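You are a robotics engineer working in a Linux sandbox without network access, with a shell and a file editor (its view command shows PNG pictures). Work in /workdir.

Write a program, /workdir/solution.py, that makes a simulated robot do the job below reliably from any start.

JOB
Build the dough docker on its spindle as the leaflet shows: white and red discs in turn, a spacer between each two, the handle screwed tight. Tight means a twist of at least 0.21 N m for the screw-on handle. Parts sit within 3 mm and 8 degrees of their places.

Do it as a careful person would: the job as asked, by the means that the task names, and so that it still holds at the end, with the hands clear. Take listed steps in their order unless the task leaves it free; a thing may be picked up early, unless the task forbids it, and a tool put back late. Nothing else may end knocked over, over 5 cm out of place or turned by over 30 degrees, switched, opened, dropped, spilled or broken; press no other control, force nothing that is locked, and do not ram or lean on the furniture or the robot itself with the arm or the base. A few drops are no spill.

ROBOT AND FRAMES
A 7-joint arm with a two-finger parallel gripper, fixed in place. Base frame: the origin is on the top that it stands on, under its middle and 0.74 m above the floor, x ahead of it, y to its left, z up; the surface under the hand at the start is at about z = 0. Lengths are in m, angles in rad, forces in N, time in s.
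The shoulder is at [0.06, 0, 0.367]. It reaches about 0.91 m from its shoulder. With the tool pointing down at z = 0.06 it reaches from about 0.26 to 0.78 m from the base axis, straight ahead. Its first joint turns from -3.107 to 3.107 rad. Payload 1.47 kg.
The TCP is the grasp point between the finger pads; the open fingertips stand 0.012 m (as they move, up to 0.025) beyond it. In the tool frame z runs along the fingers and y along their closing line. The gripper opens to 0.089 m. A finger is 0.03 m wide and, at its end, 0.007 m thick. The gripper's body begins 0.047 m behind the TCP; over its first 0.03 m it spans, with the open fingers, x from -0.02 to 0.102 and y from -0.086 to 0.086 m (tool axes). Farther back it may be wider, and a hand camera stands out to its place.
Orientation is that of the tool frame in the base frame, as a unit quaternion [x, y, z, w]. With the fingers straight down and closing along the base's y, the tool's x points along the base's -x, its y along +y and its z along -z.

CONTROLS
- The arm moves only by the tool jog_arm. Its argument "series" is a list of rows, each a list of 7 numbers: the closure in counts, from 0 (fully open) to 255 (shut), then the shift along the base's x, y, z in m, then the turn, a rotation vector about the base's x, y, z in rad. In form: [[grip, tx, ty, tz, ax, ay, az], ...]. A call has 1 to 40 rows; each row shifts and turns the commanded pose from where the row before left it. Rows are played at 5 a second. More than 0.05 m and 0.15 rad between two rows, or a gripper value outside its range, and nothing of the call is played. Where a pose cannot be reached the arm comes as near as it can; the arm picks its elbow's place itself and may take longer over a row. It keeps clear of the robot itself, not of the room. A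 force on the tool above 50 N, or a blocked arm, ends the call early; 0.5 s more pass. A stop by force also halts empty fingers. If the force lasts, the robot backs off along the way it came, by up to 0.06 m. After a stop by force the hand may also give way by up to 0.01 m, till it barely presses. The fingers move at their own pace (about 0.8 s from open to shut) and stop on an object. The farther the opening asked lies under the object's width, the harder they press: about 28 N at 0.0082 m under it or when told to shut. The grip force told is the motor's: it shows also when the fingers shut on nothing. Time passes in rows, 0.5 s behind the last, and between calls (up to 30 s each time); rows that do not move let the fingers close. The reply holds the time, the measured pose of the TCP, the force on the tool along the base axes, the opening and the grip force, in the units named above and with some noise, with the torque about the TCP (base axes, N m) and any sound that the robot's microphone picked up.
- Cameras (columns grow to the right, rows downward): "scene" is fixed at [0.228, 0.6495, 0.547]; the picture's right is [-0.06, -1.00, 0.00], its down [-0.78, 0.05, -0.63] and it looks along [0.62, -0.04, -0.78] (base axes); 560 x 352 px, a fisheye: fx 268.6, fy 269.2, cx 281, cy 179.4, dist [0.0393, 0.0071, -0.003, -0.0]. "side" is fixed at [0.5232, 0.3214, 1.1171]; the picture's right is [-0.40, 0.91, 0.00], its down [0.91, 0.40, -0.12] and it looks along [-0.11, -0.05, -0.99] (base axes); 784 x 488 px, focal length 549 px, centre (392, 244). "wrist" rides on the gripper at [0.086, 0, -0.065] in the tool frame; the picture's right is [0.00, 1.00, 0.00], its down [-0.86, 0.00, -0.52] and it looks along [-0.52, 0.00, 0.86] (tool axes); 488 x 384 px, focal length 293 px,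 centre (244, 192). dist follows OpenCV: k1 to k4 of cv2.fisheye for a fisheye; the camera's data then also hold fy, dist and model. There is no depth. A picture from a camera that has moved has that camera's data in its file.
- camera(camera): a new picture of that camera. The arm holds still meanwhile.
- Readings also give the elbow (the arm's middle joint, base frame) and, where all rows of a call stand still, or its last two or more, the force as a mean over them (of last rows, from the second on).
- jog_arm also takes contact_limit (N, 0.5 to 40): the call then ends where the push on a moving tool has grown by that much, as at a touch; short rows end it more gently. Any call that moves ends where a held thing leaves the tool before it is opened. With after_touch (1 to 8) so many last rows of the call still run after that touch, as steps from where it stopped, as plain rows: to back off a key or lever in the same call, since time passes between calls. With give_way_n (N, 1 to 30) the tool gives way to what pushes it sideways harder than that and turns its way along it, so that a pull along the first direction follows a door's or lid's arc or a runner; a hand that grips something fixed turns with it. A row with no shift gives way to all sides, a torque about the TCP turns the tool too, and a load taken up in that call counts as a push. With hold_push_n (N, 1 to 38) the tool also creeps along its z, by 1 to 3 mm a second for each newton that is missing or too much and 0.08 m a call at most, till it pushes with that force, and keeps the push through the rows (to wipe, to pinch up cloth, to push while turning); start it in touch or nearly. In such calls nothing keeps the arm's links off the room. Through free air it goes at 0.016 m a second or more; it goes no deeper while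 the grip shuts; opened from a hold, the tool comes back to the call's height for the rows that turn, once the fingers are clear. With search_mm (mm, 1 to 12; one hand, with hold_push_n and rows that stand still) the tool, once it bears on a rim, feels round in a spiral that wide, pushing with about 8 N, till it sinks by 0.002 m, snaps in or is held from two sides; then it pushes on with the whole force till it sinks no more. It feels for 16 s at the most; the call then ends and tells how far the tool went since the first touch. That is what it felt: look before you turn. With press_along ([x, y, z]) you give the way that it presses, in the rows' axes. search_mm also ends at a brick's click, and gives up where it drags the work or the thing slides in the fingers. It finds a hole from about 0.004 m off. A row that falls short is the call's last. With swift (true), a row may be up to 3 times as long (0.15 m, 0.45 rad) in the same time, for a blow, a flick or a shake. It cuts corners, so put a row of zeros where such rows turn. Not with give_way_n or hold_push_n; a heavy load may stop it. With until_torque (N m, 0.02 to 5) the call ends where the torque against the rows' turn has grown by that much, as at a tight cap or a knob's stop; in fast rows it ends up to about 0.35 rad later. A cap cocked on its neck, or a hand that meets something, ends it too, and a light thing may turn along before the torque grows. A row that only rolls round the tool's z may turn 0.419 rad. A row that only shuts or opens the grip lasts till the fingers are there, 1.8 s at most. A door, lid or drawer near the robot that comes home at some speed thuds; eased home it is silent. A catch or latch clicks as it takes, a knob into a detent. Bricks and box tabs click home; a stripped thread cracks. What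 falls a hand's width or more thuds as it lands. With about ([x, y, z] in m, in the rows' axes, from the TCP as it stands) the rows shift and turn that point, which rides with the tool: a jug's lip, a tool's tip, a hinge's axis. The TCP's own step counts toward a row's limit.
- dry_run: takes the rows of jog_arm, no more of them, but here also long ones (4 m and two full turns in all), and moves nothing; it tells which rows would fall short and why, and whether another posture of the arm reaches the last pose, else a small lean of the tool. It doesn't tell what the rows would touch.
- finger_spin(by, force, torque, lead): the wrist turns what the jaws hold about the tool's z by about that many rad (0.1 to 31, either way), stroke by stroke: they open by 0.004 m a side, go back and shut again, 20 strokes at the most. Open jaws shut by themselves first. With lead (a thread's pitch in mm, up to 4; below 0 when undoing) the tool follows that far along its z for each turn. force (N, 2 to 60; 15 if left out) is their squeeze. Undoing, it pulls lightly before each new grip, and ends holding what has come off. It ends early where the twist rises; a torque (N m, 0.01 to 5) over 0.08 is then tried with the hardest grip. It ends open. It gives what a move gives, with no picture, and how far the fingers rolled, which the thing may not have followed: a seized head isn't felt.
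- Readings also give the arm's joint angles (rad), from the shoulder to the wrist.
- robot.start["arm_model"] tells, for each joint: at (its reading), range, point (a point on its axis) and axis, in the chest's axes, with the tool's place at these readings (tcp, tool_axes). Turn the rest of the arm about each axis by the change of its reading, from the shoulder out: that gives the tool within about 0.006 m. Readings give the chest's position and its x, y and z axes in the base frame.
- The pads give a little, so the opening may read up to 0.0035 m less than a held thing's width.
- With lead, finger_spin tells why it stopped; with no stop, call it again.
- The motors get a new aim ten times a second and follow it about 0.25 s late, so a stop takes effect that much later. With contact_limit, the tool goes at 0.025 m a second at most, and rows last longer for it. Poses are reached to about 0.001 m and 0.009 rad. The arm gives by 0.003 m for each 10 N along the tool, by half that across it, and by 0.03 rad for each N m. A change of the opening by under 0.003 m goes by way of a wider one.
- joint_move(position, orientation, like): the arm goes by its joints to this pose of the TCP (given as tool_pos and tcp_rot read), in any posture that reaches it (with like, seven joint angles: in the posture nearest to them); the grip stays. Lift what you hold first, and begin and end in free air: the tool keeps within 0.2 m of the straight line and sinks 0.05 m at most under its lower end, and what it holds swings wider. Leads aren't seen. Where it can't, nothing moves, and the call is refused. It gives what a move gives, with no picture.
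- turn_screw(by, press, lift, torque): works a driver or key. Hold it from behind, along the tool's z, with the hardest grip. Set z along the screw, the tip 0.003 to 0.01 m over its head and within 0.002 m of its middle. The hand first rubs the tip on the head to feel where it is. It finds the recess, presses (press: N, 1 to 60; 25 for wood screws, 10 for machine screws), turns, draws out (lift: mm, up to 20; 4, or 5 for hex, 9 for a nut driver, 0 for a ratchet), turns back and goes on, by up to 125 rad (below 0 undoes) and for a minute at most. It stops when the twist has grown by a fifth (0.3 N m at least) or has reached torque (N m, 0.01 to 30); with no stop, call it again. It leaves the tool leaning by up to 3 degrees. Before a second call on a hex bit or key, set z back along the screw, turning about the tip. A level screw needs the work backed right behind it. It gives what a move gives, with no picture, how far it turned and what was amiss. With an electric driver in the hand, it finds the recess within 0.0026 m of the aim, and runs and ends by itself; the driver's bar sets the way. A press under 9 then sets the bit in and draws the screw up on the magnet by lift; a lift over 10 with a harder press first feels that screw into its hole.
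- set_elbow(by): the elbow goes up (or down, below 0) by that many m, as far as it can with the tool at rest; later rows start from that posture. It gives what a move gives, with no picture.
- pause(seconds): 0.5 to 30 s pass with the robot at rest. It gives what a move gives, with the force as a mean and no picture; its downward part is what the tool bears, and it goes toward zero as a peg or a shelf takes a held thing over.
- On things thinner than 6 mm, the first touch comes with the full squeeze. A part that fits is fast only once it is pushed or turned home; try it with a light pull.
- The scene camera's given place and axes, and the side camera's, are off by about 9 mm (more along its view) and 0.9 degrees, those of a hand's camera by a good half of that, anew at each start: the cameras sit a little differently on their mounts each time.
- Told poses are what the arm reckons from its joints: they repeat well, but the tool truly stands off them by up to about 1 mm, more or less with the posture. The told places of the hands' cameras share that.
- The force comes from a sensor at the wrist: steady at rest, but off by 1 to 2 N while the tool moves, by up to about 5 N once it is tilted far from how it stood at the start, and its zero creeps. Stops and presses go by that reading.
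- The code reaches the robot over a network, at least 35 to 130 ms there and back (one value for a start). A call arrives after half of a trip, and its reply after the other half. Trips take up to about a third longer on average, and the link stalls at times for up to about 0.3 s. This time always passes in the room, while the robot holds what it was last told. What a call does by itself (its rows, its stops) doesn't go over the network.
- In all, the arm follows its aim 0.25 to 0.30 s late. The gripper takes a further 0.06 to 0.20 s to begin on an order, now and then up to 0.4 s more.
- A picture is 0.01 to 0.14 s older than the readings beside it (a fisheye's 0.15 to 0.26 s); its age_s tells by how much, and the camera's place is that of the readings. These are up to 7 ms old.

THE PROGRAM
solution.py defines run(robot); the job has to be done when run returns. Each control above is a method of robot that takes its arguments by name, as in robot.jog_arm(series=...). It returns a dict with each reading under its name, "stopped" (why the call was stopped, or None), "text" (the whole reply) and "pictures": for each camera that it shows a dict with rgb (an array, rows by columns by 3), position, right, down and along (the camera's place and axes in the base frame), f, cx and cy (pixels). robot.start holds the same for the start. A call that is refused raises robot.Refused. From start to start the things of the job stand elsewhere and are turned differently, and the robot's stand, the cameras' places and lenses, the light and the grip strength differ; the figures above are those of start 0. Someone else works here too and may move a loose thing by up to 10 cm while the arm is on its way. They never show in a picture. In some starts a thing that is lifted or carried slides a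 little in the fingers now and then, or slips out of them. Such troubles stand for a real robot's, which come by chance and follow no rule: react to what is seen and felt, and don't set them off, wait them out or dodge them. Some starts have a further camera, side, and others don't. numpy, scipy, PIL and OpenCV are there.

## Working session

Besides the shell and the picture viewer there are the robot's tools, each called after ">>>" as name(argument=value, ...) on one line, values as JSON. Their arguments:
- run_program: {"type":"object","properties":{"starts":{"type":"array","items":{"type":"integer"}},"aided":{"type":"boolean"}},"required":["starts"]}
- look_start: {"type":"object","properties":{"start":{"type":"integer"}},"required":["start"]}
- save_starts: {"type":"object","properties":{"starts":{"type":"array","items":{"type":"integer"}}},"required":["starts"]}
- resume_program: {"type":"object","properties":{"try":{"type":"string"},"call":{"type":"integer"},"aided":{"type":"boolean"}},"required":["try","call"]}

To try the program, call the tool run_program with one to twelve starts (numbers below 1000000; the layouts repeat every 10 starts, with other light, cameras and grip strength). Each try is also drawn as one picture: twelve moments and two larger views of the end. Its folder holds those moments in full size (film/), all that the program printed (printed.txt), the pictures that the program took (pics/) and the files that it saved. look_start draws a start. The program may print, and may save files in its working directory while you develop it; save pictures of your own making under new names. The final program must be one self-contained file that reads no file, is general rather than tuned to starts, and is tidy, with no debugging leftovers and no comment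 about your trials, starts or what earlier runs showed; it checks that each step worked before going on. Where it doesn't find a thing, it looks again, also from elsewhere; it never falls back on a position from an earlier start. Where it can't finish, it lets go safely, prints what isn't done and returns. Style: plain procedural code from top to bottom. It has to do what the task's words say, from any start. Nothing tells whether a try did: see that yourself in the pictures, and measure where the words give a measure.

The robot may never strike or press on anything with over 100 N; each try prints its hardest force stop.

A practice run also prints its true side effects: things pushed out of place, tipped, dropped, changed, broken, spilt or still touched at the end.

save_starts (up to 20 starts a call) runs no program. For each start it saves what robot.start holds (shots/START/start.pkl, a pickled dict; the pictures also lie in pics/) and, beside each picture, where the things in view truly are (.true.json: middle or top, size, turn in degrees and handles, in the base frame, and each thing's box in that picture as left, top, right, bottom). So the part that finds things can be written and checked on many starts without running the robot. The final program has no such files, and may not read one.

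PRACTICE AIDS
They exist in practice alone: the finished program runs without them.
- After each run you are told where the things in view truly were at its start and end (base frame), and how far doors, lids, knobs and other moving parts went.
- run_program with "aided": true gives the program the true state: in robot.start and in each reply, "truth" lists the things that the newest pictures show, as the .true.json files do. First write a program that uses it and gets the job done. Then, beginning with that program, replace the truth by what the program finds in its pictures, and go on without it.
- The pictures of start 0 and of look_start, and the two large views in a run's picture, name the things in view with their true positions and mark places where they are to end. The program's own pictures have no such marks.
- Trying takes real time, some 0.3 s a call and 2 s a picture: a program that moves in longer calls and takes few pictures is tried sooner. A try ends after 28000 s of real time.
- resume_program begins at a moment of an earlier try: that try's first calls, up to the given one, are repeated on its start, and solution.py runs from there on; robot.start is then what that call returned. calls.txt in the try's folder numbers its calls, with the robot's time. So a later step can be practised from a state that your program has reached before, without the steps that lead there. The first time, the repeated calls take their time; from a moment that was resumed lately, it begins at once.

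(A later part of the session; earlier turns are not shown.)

>>> run_program(starts=[0,1,2,3,4,5,16,7,8,9], aided=true)

```text
start 0: the program ran to its end; ended at 21 s after 16 calls; force stops 0; side effects: none; picture: runs/008_start0/film.png
truly, at the start (base frame, m): pin disc middle [0.312, 0.36, 0.006], turned -101.0 degrees; spacer ring middle [0.213, 0.181, 0.005], turned -119.0 degrees; pin disc middle [0.506, 0.317, 0.006], turned -117.0 degrees; spacer ring middle [0.165, 0.123, 0.005], turned -118.0 degrees; pin disc middle [0.621, 0.335, 0.006], turned -93.0 degrees; spacer ring middle [0.262, 0.125, 0.005], turned -102.0 degrees; pin disc middle [0.484, 0.432, 0.006], turned -72.0 degrees; spacer ring middle [0.318, 0.09, 0.005], turned -153.0 degrees; pin disc middle [0.567, 0.526, 0.006], turned -49.0 degrees; spacer ring middle [0.37, -0.019, 0.005], turned -158.0 degrees; pin disc middle [0.7, 0.42, 0.006], turned -9.0 degrees; screw-on handle middle [0.274, -0.107, 0.039], turned -102.0 degrees; docker spindle middle [0.396, 0.212, 0.12], turned -135.0 degrees; granite holder middle [0.396, 0.212, 0.028], turned -135.0 degrees
truly, at the end (base frame, m): pin disc middle [0.312, 0.36, 0.006], turned -101.0 degrees; spacer ring middle [0.213, 0.181, 0.005], turned -119.0 degrees; pin disc middle [0.506, 0.317, 0.006], turned -117.0 degrees; spacer ring middle [0.165, 0.123, 0.005], turned -118.0 degrees; pin disc middle [0.621, 0.335, 0.006], turned -93.0 degrees; spacer ring middle [0.262, 0.125, 0.005], turned -102.0 degrees; pin disc middle [0.484, 0.432, 0.006], turned -72.0 degrees; spacer ring middle [0.318, 0.09, 0.005], turned -153.0 degrees; pin disc middle [0.567, 0.526, 0.006], turned -49.0 degrees; spacer ring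 middle [0.37, -0.019, 0.005], turned -158.0 degrees; pin disc middle [0.7, 0.42, 0.006], turned -9.0 degrees; screw-on handle middle [0.274, -0.107, 0.039], turned -102.0 degrees; leaflet middle [0.657, 0.131, 0.133], turned -132.0 degrees; docker spindle middle [0.396, 0.212, 0.12], turned -135.0 degrees
[0.958, -0.435, 0.028, 2.288, 0.017, 0.99, -0.016] 3.2
[ 0.36 -0.3   0.36  0.    0.   -0.32] True [0.159, -0.707, -0.401, 2.608, -0.372, 0.906, 0.291] 
[ 0.36  0.3   0.36  0.    0.   -0.32] True [0.552, -0.668, -0.223, 2.62, -0.201, 0.866, 0.159] 
[ 0.36  0.9   0.36  0.    0.   -0.32] True [0.942, -0.649, -0.037, 2.616, -0.035, 0.855, 0.03] 
[ 0.36  1.5   0.36  0.    0.   -0.32] True [1.333, -0.66, 0.15, 2.62, 0.127, 0.859, -0.101] 
[ 0.6   1.    0.36  0.    0.   -0.62] True [0.974, 0.07, 0.026, 2.133, 0.009, 0.318, -0.012] 
[ 0.6   0.5   0.36  0.    0.   -0.62] True [0.684, 0.07, -0.185, 2.133, 0.052, 0.319, -0.042] 
[ 0.6   0.    0.36  0.    0.   -0.62] True [0.394, 0.073, -0.396, 2.131, 0.07, 0.325, -0.047]

start 1: the program ran to its end; ended at 18 s after 15 calls; force stops 0; side effects: none; picture: runs/008_start1/film.png
truly, at the start (base frame, m): pin disc middle [0.36, -0.349, 0.006], turned 155.0 degrees; spacer ring middle [0.186, -0.24, 0.005], turned 168.0 degrees; pin disc middle [0.331, -0.494, 0.006], turned 137.0 degrees; spacer ring middle [0.159, -0.149, 0.005], turned 114.0 degrees; pin disc middle [0.28, -0.604, 0.006], turned 152.0 degrees; spacer ring middle [0.245, -0.159, 0.005], turned 106.0 degrees; pin disc middle [0.484, -0.479, 0.006], turned -148.0 degrees; spacer ring middle [0.085, -0.335, 0.005], turned 153.0 degrees; pin disc middle [0.374, -0.576, 0.006], turned -120.0 degrees; spacer ring middle [0.0, -0.267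, 0.005], turned 160.0 degrees; pin disc middle [0.389, -0.733, 0.006], turned -81.0 degrees; screw-on handle middle [-0.002, -0.363, 0.039], turned 168.0 degrees; docker spindle middle [0.212, -0.396, 0.12], turned 135.0 degrees; granite holder middle [0.212, -0.396, 0.028], turned 135.0 degrees; leaflet middle [-0.067, -0.54, 0.133], turned 137.0 degrees
truly, at the end (base frame, m): pin disc middle [0.36, -0.349, 0.006], turned 155.0 degrees; spacer ring middle [0.186, -0.24, 0.005], turned 168.0 degrees; pin disc middle [0.331, -0.494, 0.006], turned 137.0 degrees; spacer ring middle [0.159, -0.149, 0.005], turned 114.0 degrees; pin disc middle [0.28, -0.604, 0.006], turned 152.0 degrees; spacer ring middle [0.245, -0.159, 0.005], turned 106.0 degrees; pin disc middle [0.484, -0.479, 0.006], turned -148.0 degrees; spacer ring middle [0.085, -0.335, 0.005], turned 153.0 degrees; pin disc middle [0.374, -0.576, 0.006], turned -120.0 degrees; spacer ring middle [0.0, -0.267, 0.005], turned 160.0 degrees; pin disc middle [0.389, -0.733, 0.006], turned -81.0 degrees; screw-on handle middle [-0.002, -0.363, 0.039], turned 168.0 degrees; leaflet middle [-0.067, -0.54, 0.133], turned 137.0 degrees; docker spindle middle [0.212, -0.396, 0.12], turned 135.0 degrees; granite holder middle [0.212, -0.396, 0.028], turned 135.0 degrees
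[-1.114, -0.438, 0.01, 2.292, 0.01, 0.988, -0.005] 4.1
[ 0.36 -1.5   0.36  0.    0.   -0.32] True [-1.494, -0.648, -0.002, 2.62, -0.009, 0.848, 0.009] 
[ 0.36 -0.9   0.36  0.    0.   -0.32] True [-1.096, -0.658, 0.175, 2.616, 0.161, 0.86, -0.129] 
[ 0.36 -0.3   0.36  0.    0.   -0.32] True [-0.703, -0.689, 0.353, 2.609, 0.319, 0.892, -0.255] 
[ 0.6  -0.5   0.36  0.    0.   -0.62] True [-0.923, 0.077, 0.424, 2.129, -0.065, 0.328, 0.04] 
[ 0.6  -1.    0.36  0.    0.   -0.62] True [-1.133, 0.068, 0.133, 2.135, -0.019, 0.318, 0.014] 
[ 0.6  -1.5   0.36  0.    0.   -0.62] True [-1.339, 0.068, -0.162, 2.135, 0.026, 0.321, -0.021]

start 2: the program ran to its end; ended at 17 s after 14 calls; force stops 0; side effects: none; picture: runs/008_start2/film.png
truly, at the start (base frame, m): pin disc middle [0.4, -0.381, 0.006], turned 150.0 degrees; spacer ring middle [0.286, -0.304, 0.005], turned 148.0 degrees; pin disc middle [0.281, -0.544, 0.006], turned 153.0 degrees; spacer ring middle [0.175, -0.179, 0.005], turned 113.0 degrees; pin disc middle [0.326, -0.627, 0.006], turned 161.0 degrees; spacer ring middle [-0.028, -0.238, 0.005], turned 140.0 degrees; pin disc middle [0.353, -0.479, 0.006], turned 171.0 degrees; spacer ring middle [0.164, -0.257, 0.005], turned 112.0 degrees; pin disc middle [0.521, -0.514, 0.006], turned -172.0 degrees; spacer ring middle [0.011, -0.322, 0.005], turned 167.0 degrees; pin disc middle [0.338, -0.757, 0.006], turned -98.0 degrees; screw-on handle middle [-0.085, -0.31, 0.039], turned 103.0 degrees; docker spindle middle [0.212, -0.396, 0.12], turned 135.0 degrees; granite holder middle [0.212, -0.396, 0.028], turned 135.0 degrees
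truly, at the end (base frame, m): pin disc middle [0.4, -0.381, 0.006], turned 150.0 degrees; spacer ring middle [0.286, -0.304, 0.005], turned 148.0 degrees; pin disc middle [0.281, -0.544, 0.006], turned 153.0 degrees; spacer ring middle [0.175, -0.179, 0.005], turned 113.0 degrees; pin disc middle [0.326, -0.627, 0.006], turned 161.0 degrees; spacer ring middle [-0.028, -0.238, 0.005], turned 140.0 degrees; pin disc middle [0.353, -0.479, 0.006], turned 171.0 degrees; spacer ring middle [0.164, -0.257, 0.005], turned 112.0 degrees; pin disc middle [0.521, -0.514, 0.006], turned -172.0 degrees; spacer ring middle [0.011, -0.322, 0.005], turned 167.0 degrees; pin disc middle [0.338, -0.757, 0.006], turned -98.0 degrees; screw-on handle middle [-0.085, -0.31, 0.039], turned 103.0 degrees; leaflet middle [-0.02, -0.606, 0.133], turned 126.0 degrees; docker spindle middle [0.212, -0.396, 0.12], turned 135.0 degrees; granite holder middle [0.212, -0.396, 0.028], turned 135.0 degrees
[-1.112, -0.435, -0.033, 2.288, -0.017, 0.99, 0.01] 3.0
[ 0.36 -1.5   0.36  0.    0.   -0.32] True [-1.484, -0.654, -0.017, 2.625, -0.016, 0.846, 0.014] 
[ 0.36 -0.9   0.36  0.    0.   -0.32] True [-1.126, -0.661, 0.201, 2.615, 0.178, 0.869, -0.134] 
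[ 0.36 -0.3   0.36  0.    0.   -0.32] True [-0.728, -0.698, 0.377, 2.606, 0.337, 0.901, -0.267] 
[ 0.6  -0.5   0.36  0.    0.   -0.62] True [-0.962, 0.075, 0.463, 2.131, -0.075, 0.323, 0.054] 
[ 0.6  -1.    0.36  0.    0.   -0.62] True [-1.169, 0.068, 0.169, 2.138, -0.024, 0.312, 0.014] 
[ 0.6  -1.5   0.36  0.    0.   -0.62] True [-1.372, 0.07, -0.131, 2.128, 0.023, 0.33, -0.012]

start 3: the program ran to its end; ended at 19 s after 14 calls; force stops 0; side effects: none; picture: runs/008_start3/film.png
truly, at the start (base frame, m): pin disc middle [0.407, -0.392, 0.006], turned 145.0 degrees; spacer ring middle [0.283, -0.246, 0.005], turned 159.0 degrees; pin disc middle [0.331, -0.5, 0.006], turned 135.0 degrees; spacer ring middle [0.211, -0.148, 0.005], turned 108.0 degrees; pin disc middle [0.353, -0.601, 0.006], turned -179.0 degrees; spacer ring middle [0.138, -0.199, 0.005], turned 153.0 degrees; pin disc middle [0.491, -0.441, 0.006], turned -155.0 degrees; spacer ring middle [0.133, -0.295, 0.005], turned 133.0 degrees; pin disc middle [0.535, -0.562, 0.006], turned -101.0 degrees; spacer ring middle [0.032, -0.313, 0.005], turned 171.0 degrees; pin disc middle [0.446, -0.654, 0.006], turned -90.0 degrees; screw-on handle middle [-0.064, -0.295, 0.039], turned 103.0 degrees; docker spindle middle [0.212, -0.396, 0.12], turned 135.0 degrees
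truly, at the end (base frame, m): pin disc middle [0.407, -0.392, 0.006], turned 145.0 degrees; spacer ring middle [0.283, -0.246, 0.005], turned 159.0 degrees; pin disc middle [0.331, -0.5, 0.006], turned 135.0 degrees; spacer ring middle [0.211, -0.148, 0.005], turned 108.0 degrees; pin disc middle [0.353, -0.601, 0.006], turned -179.0 degrees; spacer ring middle [0.138, -0.199, 0.005], turned 153.0 degrees; pin disc middle [0.491, -0.441, 0.006], turned -155.0 degrees; spacer ring middle [0.133, -0.295, 0.005], turned 133.0 degrees; pin disc middle [0.535, -0.562, 0.006], turned -101.0 degrees; spacer ring middle [0.032, -0.313, 0.005], turned 171.0 degrees; pin disc middle [0.446, -0.654, 0.006], turned -90.0 degrees; screw-on handle middle [-0.064, -0.295, 0.039], turned 103.0 degrees; leaflet middle [0.119, -0.624, 0.133], turned 143.0 degrees; docker spindle middle [0.212, -0.396, 0.12], turned 135.0 degrees; granite holder middle [0.212, -0.396, 0.028], turned 135.0 degrees
[-0.524, -0.436, -0.019, 2.292, -0.012, 0.988, 0.009] 3.6
[ 0.36 -1.5   0.36  0.    0.   -0.32] True [-1.501, -0.648, 0.0, 2.62, 0.002, 0.85, 0.0] 
[ 0.36 -0.9   0.36  0.    0.   -0.32] True [-1.105, -0.66, 0.182, 2.618, 0.171, 0.859, -0.136] 
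[ 0.36 -0.3   0.36  0.    0.   -0.32] True [-0.71, -0.696, 0.363, 2.611, 0.326, 0.892, -0.258] 
[ 0.6  -0.5   0.36  0.    0.   -0.62] True [-0.932, 0.075, 0.433, 2.129, -0.077, 0.33, 0.051] 
[ 0.6  -1.    0.36  0.    0.   -0.62] True [-1.143, 0.07, 0.143, 2.133, -0.017, 0.319, 0.014] 
[ 0.6  -1.5   0.36  0.    0.   -0.62] True [-1.347, 0.07, -0.154, 2.128, 0.033, 0.33, -0.026]

start 4: the program ran to its end; ended at 19 s after 15 calls; force stops 0; side effects: none; picture: runs/008_start4/film.png
truly, at the start (base frame, m): pin disc middle [0.377, 0.367, 0.006], turned 128.0 degrees; spacer ring middle [0.37, 0.479, 0.005], turned 94.0 degrees; pin disc middle [0.24, 0.283, 0.006], turned 128.0 degrees; spacer ring middle [0.265, 0.585, 0.005], turned 102.0 degrees; pin disc middle [0.185, 0.179, 0.006], turned 124.0 degrees; spacer ring middle [0.253, 0.671, 0.005], turned 73.0 degrees; pin disc middle [0.372, 0.178, 0.006], turned -175.0 degrees; spacer ring middle [0.161, 0.554, 0.005], turned 130.0 degrees; pin disc middle [0.287, 0.087, 0.006], turned -163.0 degrees; spacer ring middle [0.182, 0.645, 0.005], turned 114.0 degrees; pin disc middle [0.178, 0.053, 0.006], turned -146.0 degrees; screw-on handle middle [0.07, 0.689, 0.039], turned 80.0 degrees; docker spindle middle [0.22, 0.42, 0.12], turned 90.0 degrees; granite holder middle [0.22, 0.42, 0.028], turned 90.0 degrees
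truly, at the end (base frame, m): pin disc middle [0.377, 0.367, 0.006], turned 128.0 degrees; spacer ring middle [0.37, 0.479, 0.005], turned 94.0 degrees; pin disc middle [0.24, 0.283, 0.006], turned 128.0 degrees; spacer ring middle [0.265, 0.585, 0.005], turned 102.0 degrees; pin disc middle [0.185, 0.179, 0.006], turned 124.0 degrees; spacer ring middle [0.253, 0.671, 0.005], turned 73.0 degrees; pin disc middle [0.372, 0.178, 0.006], turned -175.0 degrees; spacer ring middle [0.161, 0.554, 0.005], turned 130.0 degrees; pin disc middle [0.287, 0.087, 0.006], turned -163.0 degrees; spacer ring middle [0.182, 0.645, 0.005], turned 114.0 degrees; pin disc middle [0.178, 0.053, 0.006], turned -146.0 degrees; screw-on handle middle [0.07, 0.689, 0.039], turned 80.0 degrees
[0.749, -0.436, 0.023, 2.29, 0.01, 0.988, -0.01] 4.5
[ 0.36  0.3   0.36  0.    0.   -0.32] True [0.445, -0.658, -0.133, 2.621, -0.112, 0.853, 0.091] 
[ 0.36  0.9   0.36  0.    0.   -0.32] True [0.838, -0.651, 0.056, 2.62, 0.047, 0.852, -0.038] 
[ 0.36  1.5   0.36  0.    0.   -0.32] True [1.239, -0.668, 0.23, 2.616, 0.208, 0.866, -0.166] 
[ 0.6   1.5   0.36  0.    0.   -0.62] True [1.124, 0.073, 0.377, 2.133, -0.063, 0.325, 0.044] 
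[ 0.6   1.    0.36  0.    0.   -0.62] True [0.836, 0.07, 0.164, 2.128, -0.007, 0.326, 0.003] 
[ 0.6   0.5   0.36  0.    0.   -0.62] True [0.56, 0.07, -0.059, 2.129, 0.005, 0.325, -0.005]

start 5: the program ran to its end; ended at 18 s after 14 calls; force stops 0; side effects: none; picture: runs/008_start5/film.png
truly, at the start (base frame, m): pin disc middle [0.346, 0.296, 0.006], turned 83.0 degrees; spacer ring middle [0.279, 0.561, 0.005], turned 72.0 degrees; pin disc middle [0.215, 0.277, 0.006], turned 80.0 degrees; spacer ring middle [0.385, 0.595, 0.005], turned 105.0 degrees; pin disc middle [0.163, 0.176, 0.006], turned 130.0 degrees; spacer ring middle [0.316, 0.642, 0.005], turned 112.0 degrees; pin disc middle [0.321, 0.171, 0.006], turned 137.0 degrees; spacer ring middle [0.192, 0.577, 0.005], turned 85.0 degrees; pin disc middle [0.285, 0.043, 0.006], turned 169.0 degrees; spacer ring middle [0.231, 0.665, 0.005], turned 107.0 degrees; pin disc middle [0.164, 0.083, 0.006], turned -180.0 degrees; screw-on handle middle [0.285, 0.757, 0.039], turned 90.0 degrees; docker spindle middle [0.22, 0.42, 0.12], turned 90.0 degrees
truly, at the end (base frame, m): pin disc middle [0.346, 0.296, 0.006], turned 83.0 degrees; spacer ring middle [0.279, 0.561, 0.005], turned 72.0 degrees; pin disc middle [0.215, 0.277, 0.006], turned 80.0 degrees; spacer ring middle [0.385, 0.595, 0.005], turned 105.0 degrees; pin disc middle [0.163, 0.176, 0.006], turned 130.0 degrees; spacer ring middle [0.316, 0.642, 0.005], turned 112.0 degrees; pin disc middle [0.321, 0.171, 0.006], turned 137.0 degrees; spacer ring middle [0.192, 0.577, 0.005], turned 85.0 degrees; pin disc middle [0.285, 0.043, 0.006], turned 169.0 degrees; spacer ring middle [0.231, 0.665, 0.005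], turned 107.0 degrees; pin disc middle [0.164, 0.083, 0.006], turned -180.0 degrees; screw-on handle middle [0.285, 0.757, 0.039], turned 90.0 degrees
[0.543, -0.435, 0.005, 2.29, 0.009, 0.988, -0.007] 3.7
[ 0.36  0.3   0.36  0.    0.   -0.32] True [0.38, -0.654, -0.072, 2.621, -0.066, 0.852, 0.052] 
[ 0.36  0.9   0.36  0.    0.   -0.32] True [0.757, -0.653, 0.129, 2.616, 0.11, 0.859, -0.08] 
[ 0.36  1.5   0.36  0.    0.   -0.32] True [1.162, -0.681, 0.3, 2.613, 0.269, 0.88, -0.213] 
[ 0.6   1.5   0.36  0.    0.   -0.62] True [1.014, 0.079, 0.487, 2.129, -0.082, 0.325, 0.058] 
[ 0.6   1.    0.36  0.    0.   -0.62] True [0.738, 0.07, 0.264, 2.135, -0.047, 0.319, 0.035] 
[ 0.6   0.5   0.36  0.    0.   -0.62] True [0.463, 0.068, 0.037, 2.131, 0.003, 0.323, -0.005]

start 16: the program ran to its end; ended at 21 s after 16 calls; force stops 0; side effects: none; picture: runs/008_start16/film.png
truly, at the start (base frame, m): pin disc middle [0.531, 0.01, 0.006], turned -154.0 degrees; spacer ring middle [0.415, 0.021, 0.005], turned 156.0 degrees; pin disc middle [0.586, -0.099, 0.006], turned 173.0 degrees; spacer ring middle [0.291, -0.101, 0.005], turned -180.0 degrees; pin disc middle [0.639, -0.195, 0.006], turned -116.0 degrees; spacer ring middle [0.194, 0.05, 0.005], turned -155.0 degrees; pin disc middle [0.636, 0.016, 0.006], turned -117.0 degrees; spacer ring middle [0.299, -0.188, 0.005], turned -169.0 degrees; pin disc middle [0.736, -0.018, 0.006], turned -81.0 degrees; spacer ring middle [0.218, -0.141, 0.005], turned -173.0 degrees; pin disc middle [0.778, -0.27, 0.006], turned -45.0 degrees; screw-on handle middle [0.127, -0.273, 0.039], turned 179.0 degrees; docker spindle middle [0.43, -0.13, 0.12], turned -180.0 degrees; granite holder middle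 [0.43, -0.13, 0.028], turned -180.0 degrees; leaflet middle [0.5, -0.376, 0.133], turned 178.0 degrees
truly, at the end (base frame, m): pin disc middle [0.531, 0.01, 0.006], turned -154.0 degrees; spacer ring middle [0.415, 0.021, 0.005], turned 156.0 degrees; pin disc middle [0.586, -0.099, 0.006], turned 173.0 degrees; spacer ring middle [0.291, -0.101, 0.005], turned -180.0 degrees; pin disc middle [0.639, -0.195, 0.006], turned -116.0 degrees; spacer ring middle [0.194, 0.05, 0.005], turned -155.0 degrees; pin disc middle [0.636, 0.016, 0.006], turned -117.0 degrees; spacer ring middle [0.299, -0.188, 0.005], turned -169.0 degrees; pin disc middle [0.736, -0.018, 0.006], turned -81.0 degrees; spacer ring middle [0.218, -0.141, 0.005], turned -173.0 degrees; pin disc middle [0.778, -0.27, 0.006], turned -45.0 degrees; screw-on handle middle [0.127, -0.273, 0.039], turned 179.0 degrees; leaflet middle [0.5, -0.376, 0.133], turned 178.0 degrees
[-0.14, -0.438, -0.005, 2.293, -0.007, 0.983, 0.005] 3.5
[ 0.36 -1.5   0.36  0.    0.   -0.32] True [-0.955, -0.73, -0.469, 2.599, -0.435, 0.932, 0.349] 
[ 0.36 -0.9   0.36  0.    0.   -0.32] True [-0.565, -0.674, -0.29, 2.608, -0.265, 0.885, 0.213] 
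[ 0.36 -0.3   0.36  0.    0.   -0.32] True [-0.178, -0.654, -0.106, 2.618, -0.093, 0.857, 0.073] 
[ 0.36  0.3   0.36  0.    0.   -0.32] True [0.206, -0.651, 0.084, 2.616, 0.073, 0.859, -0.058] 
[ 0.6   0.    0.36  0.    0.   -0.62] True [0.017, 0.068, -0.019, 2.133, 0.007, 0.318, -0.003] 
[ 0.6  -0.5   0.36  0.    0.   -0.62] True [-0.241, 0.072, -0.26, 2.128, 0.051, 0.332, -0.037] 
[ 0.6  -1.    0.36  0.    0.   -0.62] True [-0.503, 0.077, -0.499, 2.133, 0.11, 0.319, -0.082]

start 7: the program ran to its end; ended at 23 s after 16 calls; force stops 0; side effects: none; picture: runs/008_start7/film.png
truly, at the start (base frame, m): pin disc middle [0.551, -0.265, 0.006], turned 150.0 degrees; spacer ring middle [0.478, -0.114, 0.005], turned 139.0 degrees; pin disc middle [0.411, -0.383, 0.006], turned 159.0 degrees; spacer ring middle [0.361, -0.069, 0.005], turned 100.0 degrees; pin disc middle [0.46, -0.493, 0.006], turned 169.0 degrees; spacer ring middle [0.244, 0.017, 0.005], turned 118.0 degrees; pin disc middle [0.583, -0.373, 0.006], turned 175.0 degrees; spacer ring middle [0.301, -0.134, 0.005], turned 102.0 degrees; pin disc middle [0.675, -0.466, 0.006], turned -150.0 degrees; spacer ring middle [0.262, -0.06, 0.005], turned 151.0 degrees; pin disc middle [0.488, -0.594, 0.006], turned -139.0 degrees; screw-on handle middle [0.162, -0.193, 0.039], turned 140.0 degrees
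truly, at the end (base frame, m): pin disc middle [0.551, -0.265, 0.006], turned 150.0 degrees; spacer ring middle [0.478, -0.114, 0.005], turned 139.0 degrees; pin disc middle [0.411, -0.383, 0.006], turned 159.0 degrees; spacer ring middle [0.361, -0.069, 0.005], turned 100.0 degrees; pin disc middle [0.46, -0.493, 0.006], turned 169.0 degrees; spacer ring middle [0.244, 0.017, 0.005], turned 118.0 degrees; pin disc middle [0.583, -0.373, 0.006], turned 175.0 degrees; spacer ring middle [0.301, -0.134, 0.005], turned 102.0 degrees; pin disc middle [0.675, -0.466, 0.006], turned -150.0 degrees; spacer ring middle [0.262, -0.06, 0.005], turned 151.0 degrees; pin disc middle [0.488, -0.594, 0.006], turned -139.0 degrees; screw-on handle middle [0.162, -0.193, 0.039], turned 140.0 degrees; docker spindle middle [0.353, -0.255, 0.12], turned 135.0 degrees; leaflet middle [0.108, -0.414, 0.133], turned 120.0 degrees; granite holder middle [0.353, -0.255, 0.028], turned 135.0 degrees
[0.227, -0.435, -0.003, 2.29, 0.0, 0.984, 0.0] 3.5
[ 0.36 -1.5   0.36  0.    0.   -0.32] True [-0.874, -0.757, -0.532, 2.592, -0.504, 0.96, 0.4] 
[ 0.36 -0.9   0.36  0.    0.   -0.32] True [-0.473, -0.698, -0.374, 2.608, -0.344, 0.899, 0.269] 
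[ 0.36 -0.3   0.36  0.    0.   -0.32] True [-0.093, -0.661, -0.182, 2.618, -0.169, 0.862, 0.134] 
[ 0.36  0.3   0.36  0.    0.   -0.32] True [0.316, -0.649, -0.014, 2.616, -0.01, 0.859, 0.009] 
[ 0.6   0.    0.36  0.    0.   -0.62] True [0.145, 0.068, -0.147, 2.135, 0.017, 0.318, -0.007] 
[ 0.6  -0.5   0.36  0.    0.   -0.62] True [-0.126, 0.073, -0.377, 2.129, 0.07, 0.328, -0.051] 
[ 0.6  -1.    0.36  0.    0.   -0.62] True [-0.391, 0.082, -0.613, 2.128, 0.106, 0.333, -0.073]

start 8: the program ran to its end; ended at 22 s after 16 calls; force stops 0; side effects: none; picture: runs/008_start8/film.png
truly, at the start (base frame, m): pin disc middle [0.583, -0.002, 0.006], turned 152.0 degrees; spacer ring middle [0.308, -0.027, 0.005], turned 170.0 degrees; pin disc middle [0.57, -0.109, 0.006], turned -168.0 degrees; spacer ring middle [0.251, -0.007, 0.005], turned 149.0 degrees; pin disc middle [0.667, -0.211, 0.006], turned -133.0 degrees; spacer ring middle [0.227, -0.072, 0.005], turned -141.0 degrees; pin disc middle [0.687, 0.02, 0.006], turned -98.0 degrees; spacer ring middle [0.309, -0.211, 0.005], turned -180.0 degrees; pin disc middle [0.78, 0.023, 0.006], turned -109.0 degrees; spacer ring middle [0.24, -0.135, 0.005], turned 178.0 degrees; pin disc middle [0.768, -0.109, 0.006], turned -65.0 degrees; screw-on handle middle [0.112, -0.268, 0.039], turned 169.0 degrees; docker spindle middle [0.43, -0.13, 0.12], turned -180.0 degrees; granite holder middle [0.43, -0.13, 0.028], turned -180.0 degrees
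truly, at the end (base frame, m): pin disc middle [0.583, -0.002, 0.006], turned 152.0 degrees; spacer ring middle [0.308, -0.027, 0.005], turned 170.0 degrees; pin disc middle [0.57, -0.109, 0.006], turned -168.0 degrees; spacer ring middle [0.251, -0.007, 0.005], turned 149.0 degrees; pin disc middle [0.667, -0.211, 0.006], turned -133.0 degrees; spacer ring middle [0.227, -0.072, 0.005], turned -141.0 degrees; pin disc middle [0.687, 0.02, 0.006], turned -98.0 degrees; spacer ring middle [0.309, -0.211, 0.005], turned -180.0 degrees; pin disc middle [0.78, 0.023, 0.006], turned -109.0 degrees; spacer ring middle [0.24, -0.135, 0.005], turned 178.0 degrees; pin disc middle [0.768, -0.109, 0.006], turned -65.0 degrees; screw-on handle middle [0.112, -0.268, 0.039], turned 169.0 degrees; leaflet middle [0.512, -0.41, 0.133], turned -172.0 degrees
[-0.124, -0.431, -0.007, 2.286, -0.005, 0.993, 0.003] 3.7
[ 0.36 -1.5   0.36  0.    0.   -0.32] True [-0.956, -0.737, -0.471, 2.608, -0.443, 0.922, 0.349] 
[ 0.36 -0.9   0.36  0.    0.   -0.32] True [-0.565, -0.684, -0.295, 2.62, -0.271, 0.873, 0.211] 
[ 0.36 -0.3   0.36  0.    0.   -0.32] True [-0.176, -0.654, -0.112, 2.621, -0.098, 0.852, 0.075] 
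[ 0.36  0.3   0.36  0.    0.   -0.32] True [0.211, -0.656, 0.082, 2.623, 0.07, 0.852, -0.054] 
[ 0.6   0.    0.36  0.    0.   -0.62] True [0.023, 0.068, -0.024, 2.136, 0.021, 0.314, -0.021] 
[ 0.6  -0.5   0.36  0.    0.   -0.62] True [-0.232, 0.07, -0.269, 2.135, 0.045, 0.318, -0.03] 
[ 0.6  -1.    0.36  0.    0.   -0.62] True [-0.497, 0.077, -0.504, 2.133, 0.119, 0.321, -0.094]

start 9: the program ran to its end; ended at 17 s after 14 calls; force stops 0; side effects: none; picture: runs/008_start9/film.png
truly, at the start (base frame, m): pin disc middle [0.288, 0.27, 0.006], turned 97.0 degrees; spacer ring middle [0.4, 0.495, 0.005], turned 56.0 degrees; pin disc middle [0.123, 0.27, 0.006], turned 114.0 degrees; spacer ring middle [0.348, 0.625, 0.005], turned 94.0 degrees; pin disc middle [0.175, 0.175, 0.006], turned 136.0 degrees; spacer ring middle [0.345, 0.723, 0.005], turned 101.0 degrees; pin disc middle [0.387, 0.188, 0.006], turned -168.0 degrees; spacer ring middle [0.098, 0.436, 0.005], turned 87.0 degrees; pin disc middle [0.271, 0.113, 0.006], turned 153.0 degrees; spacer ring middle [0.219, 0.586, 0.005], turned 96.0 degrees; pin disc middle [0.155, 0.084, 0.006], turned -177.0 degrees; screw-on handle middle [0.18, 0.709, 0.039], turned 117.0 degrees; docker spindle middle [0.22, 0.42, 0.12], turned 90.0 degrees; granite holder middle [0.22, 0.42, 0.028], turned 90.0 degrees
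truly, at the end (base frame, m): pin disc middle [0.288, 0.27, 0.006], turned 97.0 degrees; spacer ring middle [0.4, 0.495, 0.005], turned 56.0 degrees; pin disc middle [0.123, 0.27, 0.006], turned 114.0 degrees; spacer ring middle [0.348, 0.625, 0.005], turned 94.0 degrees; pin disc middle [0.175, 0.175, 0.006], turned 136.0 degrees; spacer ring middle [0.345, 0.723, 0.005], turned 101.0 degrees; pin disc middle [0.387, 0.188, 0.006], turned -168.0 degrees; spacer ring middle [0.098, 0.436, 0.005], turned 87.0 degrees; pin disc middle [0.271, 0.113, 0.006], turned 153.0 degrees; spacer ring middle [0.219, 0.586, 0.005], turned 96.0 degrees; pin disc middle [0.155, 0.084, 0.006], turned -177.0 degrees; screw-on handle middle [0.18, 0.709, 0.039], turned 117.0 degrees
[0.656, -0.435, 0.026, 2.288, 0.017, 0.99, -0.016] 3.5
[ 0.36  0.3   0.36  0.    0.   -0.32] True [0.431, -0.656, -0.115, 2.62, -0.108, 0.855, 0.086] 
[ 0.36  0.9   0.36  0.    0.   -0.32] True [0.808, -0.654, 0.082, 2.621, 0.075, 0.85, -0.056] 
[ 0.36  1.5   0.36  0.    0.   -0.32] True [1.208, -0.672, 0.26, 2.615, 0.234, 0.869, -0.182] 
[ 0.6   1.5   0.36  0.    0.   -0.62] True [1.082, 0.077, 0.421, 2.129, -0.073, 0.326, 0.051] 
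[ 0.6   1.    0.36  0.    0.   -0.62] True [0.798, 0.07, 0.204, 2.133, -0.03, 0.318, 0.021] 
[ 0.6   0.5   0.36  0.    0.   -0.62] True [0.522, 0.066, -0.021, 2.133, 0.005, 0.325, -0.005]
```

```bash
cd /workdir; ls; ls src w runs; cat src/a_head.py src/b_move.py
```

```text
pics
runs
shots
solution.py
src
start0
w
runs:
002_start6
003_start6
004_start6
005_start6
006_start6
007_start9
008_start0
008_start1
008_start16
008_start2
008_start3
008_start4
008_start5
008_start7
008_start8
008_start9

src:
a_head.py
b_move.py

w:
a.png
b.png
ba0.py
e1.py
e2.py
e3.py
e4.py
e5.py
e6.py
k.py
lib0.py
m_scene.png
m_side.png
m_wrist.png
mont.py
sheet.py
vis0.py
vis1.py
z.py
"""Builds the dough docker: white and red pin discs in turn, a spacer between each two, the handle on top.

The wrist camera finds the parts and is calibrated on them. Each part is gripped, measured in the
fingers, lined up with the spindle and guided down it; the handle is then screwed tight.
Lengths are in m and angles in rad. A pose is a pair: position and matrix of axes, in the base frame.
"""
from types import SimpleNamespace as Record

import cv2
import numpy as np
from scipy.spatial.transform import Rotation

ORDER = ["white", "spacer", "red", "spacer", "white", "spacer", "red", "spacer", "white", "spacer", "red"]
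TIGHT = 0.32

# The parts. A loose part's origin is its middle; the spindle's is on the table, under its axis.
HEIGHT = {"white": 0.012, "red": 0.012, "spacer": 0.010, "handle": 0.077}
RADIUS = {"white": 0.029, "red": 0.029, "spacer": 0.016, "handle": 0.016}
GRIP_WIDTH = {"white": 0.0565, "red": 0.0565, "spacer": 0.0315, "handle": 0.025}
PIN_PHASE = {"white": 0.0, "red": np.pi / 12}
HOLDER_HALF, HOLDER_TOP = 0.078, 0.056
COLLAR_TOP, SHAFT_TOP, STUD_TOP = 0.0885, 0.2082, 0.227
LEAFLET_WIDTH, LEAFLET_LENGTH, LEAFLET_SLOPE = 0.42, 0.297, 1.10

# The robot.
SHOULDER = np.array([0.06, 0.0, 0.367])
UPPER_ARM, FOREARM, WRIST_BACK, WRIST_ASIDE = 0.2977, 0.3512, 0.247, 0.076
WRIST_NEAREST, WRIST_FARTHEST = 0.16, 0.643
FULL_OPENING, PALM = 0.0887, 0.047
CAMERA_PLACE = np.array([0.086, 0.0, -0.065])
CAMERA_AXES = np.array([[0.0, 1.0, 0.0], [-0.856, 0.0, -0.517], [-0.517, 0.0, 0.856]]).T
UP = np.array([0.0, 0.0, 1.0])


class Trouble(Exception):
    """A step that can't be finished."""


# ---------------------------------------------------------------- geometry

def unit(v):
    return v / np.linalg.norm(v, axis=-1, keepdims=True)


def wrap(angle, period=2 * np.pi):
    return (angle + period / 2) % period - period / 2


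def turn(vector):
    return cv2.Rodrigues(np.asarray(vector, float))[0]


def turn_vector(axes):
    return Rotation.from_matrix(axes).as_rotvec()


def about_z(angle):
    return turn(angle * UP)


def heading(angle):
    angle = np.asarray(angle, float)
    return np.stack([np.cos(angle), np.sin(angle), 0 * angle], -1)


def yaw_of(axes):
    return np.arctan2(axes[1, 0], axes[0, 0])


def swing_to(a, b):
    """The shortest turn that takes direction a to direction b."""
    axis = np.cross(a, b)
    return axis / max(np.linalg.norm(axis), 1e-9) * np.arctan2(np.linalg.norm(axis), a @ b)


def hand_axes(yaw, tilt=0.0):
    """Tool axes pointing down with the camera on the side `yaw`; a positive tilt raises the camera."""
    return about_z(yaw) @ np.diag([1.0, -1.0, -1.0]) @ turn([0, tilt, 0])


def azimuth(p):
    return np.arctan2(p[1] - SHOULDER[1], p[0] - SHOULDER[0])


def distance_out(p):
    return np.hypot(p[0] - SHOULDER[0], p[1] - SHOULDER[1])


def to_polar(pose):
    """Distance, azimuth and height about the first joint, the wrist's twist, and the sideways and inward lean."""
    p, axes = pose
    local = about_z(-azimuth(p)) @ axes
    lean = swing_to(-UP, local[:, 2])
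    return np.array([distance_out(p), azimuth(p), p[2], yaw_of(turn(-lean) @ local), lean[0], lean[1]])


def from_polar(polar):
    r, az, z, twist, sideways, inward = polar
    p = SHOULDER * [1, 1, 0] + r * heading(az) + z * UP
    return p, about_z(az) @ turn([sideways, inward, 0]) @ hand_axes(twist)


def wrist_point(pose):
    p, axes = pose
    out = heading(azimuth(p))
    return p - WRIST_BACK * axes[:, 2] - WRIST_ASIDE * unit(out - (out @ axes[:, 2]) * axes[:, 2])


def stretch(pose):
    return np.linalg.norm(wrist_point(pose) - SHOULDER)


def fingertip(opening):
    """How far the fingertips stand beyond the TCP; they advance as they close."""
    return np.sqrt(0.055 ** 2 - (opening / 2 - 0.0089) ** 2) - 0.03


# ---------------------------------------------------------------- moving

def note(w, reply, trust=1.0):
    """Takes in a reply. The aim follows the measured pose slowly in free moves, which evens out joint play."""
    w.reading = reply
    w.pose = np.array(reply["tool_pos"], float), Rotation.from_quat(reply["tcp_rot"]).as_matrix()
    p, axes = w.aim
    w.aim = p + trust * (w.pose[0] - p), turn(trust * turn_vector(w.pose[1] @ axes.T)) @ axes


def rows_through(start, poses, grip, step):
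    rows = []
    for pose in poses:
        shift, rotation = pose[0] - start[0], turn_vector(pose[1] @ start[1].T)
        n = int(max(1, np.ceil(np.linalg.norm(shift) / step), np.ceil(np.linalg.norm(rotation) / 0.145)))
        rows += [[grip, *(shift / n).tolist(), *(rotation / n).tolist()]] * n
        start = pose
    return rows


def move(w, poses, step=0.048, **options):
    """Goes through the poses in straight lines and settles. Returns whether it got to the end."""
    rows = rows_through(w.aim, poses, w.grip, step) + [[w.grip, 0, 0, 0, 0, 0, 0]]
    for first in range(0, len(rows), 40):
        reply = w.robot.jog_arm(series=rows[first:first + 40], **options)
        if reply["stopped"] or "out of reach" in reply["text"]:
            note(w, reply)
            if np.linalg.norm(w.pose[0] - poses[-1][0]) > 0.003 or reply["stopped"]:
                return False
            return first + 40 >= len(rows)
    w.aim = poses[-1]
    note(w, reply, 0.3)
    return True


def shift(w, vector, **options):
    return move(w, [(w.aim[0] + vector, w.aim[1])], **options)


def counts(opening):
    return int(round(255 * (1 - np.clip(opening / FULL_OPENING, 0, 1))))


def set_fingers(w, opening):
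    w.grip = counts(opening)
    note(w, w.robot.jog_arm(series=[[w.grip, 0, 0, 0, 0, 0, 0]] * 3), 0.0)
    return w.reading["width"]


def sweep(poses):
    """A path through the poses that swings round the base, leaning the hand where the elbow would fold up."""
    path = []
    for start, goal in zip(poses, poses[1:]):
        a, b = to_polar(start), to_polar(goal)
        d = b - a
        length = np.linalg.norm([d[0], d[1] * max(a[0], b[0]), d[2]])
        n = int(np.ceil(max(length / 0.042, (abs(d[1] + d[3]) + np.linalg.norm(d[4:])) / 0.14, 1)))
        for i in range(1, n):
            polar = a + d * i / n
            while stretch(from_polar(polar)) < WRIST_NEAREST and polar[5] < 0.7:
                polar[5] += 0.02
            path.append(from_polar(polar))
        path.append(goal)
    return path


def take_plain_posture(w):
    """Brings the hand high up, camera outward, with the elbow straight above the line from shoulder to wrist."""
    az = float(np.clip(azimuth(w.pose[0]), -1.3, 1.3))
    if w.pose[0][2] < 0.33:
        shift(w, (0.33 - w.pose[0][2]) * UP)
    for r in (0.42, 0.5, 0.36):
        p, axes = from_polar([r, az, 0.42, 0, 0, -0.3])
        try:
            reply = w.robot.joint_move(position=p.tolist(), orientation=Rotation.from_matrix(axes).as_quat().tolist(),
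                                       like=[az, -0.4, 0.0, 2.3, 0.0, 1.0, 0.0])
        except w.robot.Refused:
            continue
        note(w, reply)
        return
    move(w, sweep([w.aim, from_polar([0.42, az, 0.42, 0, 0, -0.3])]))
```

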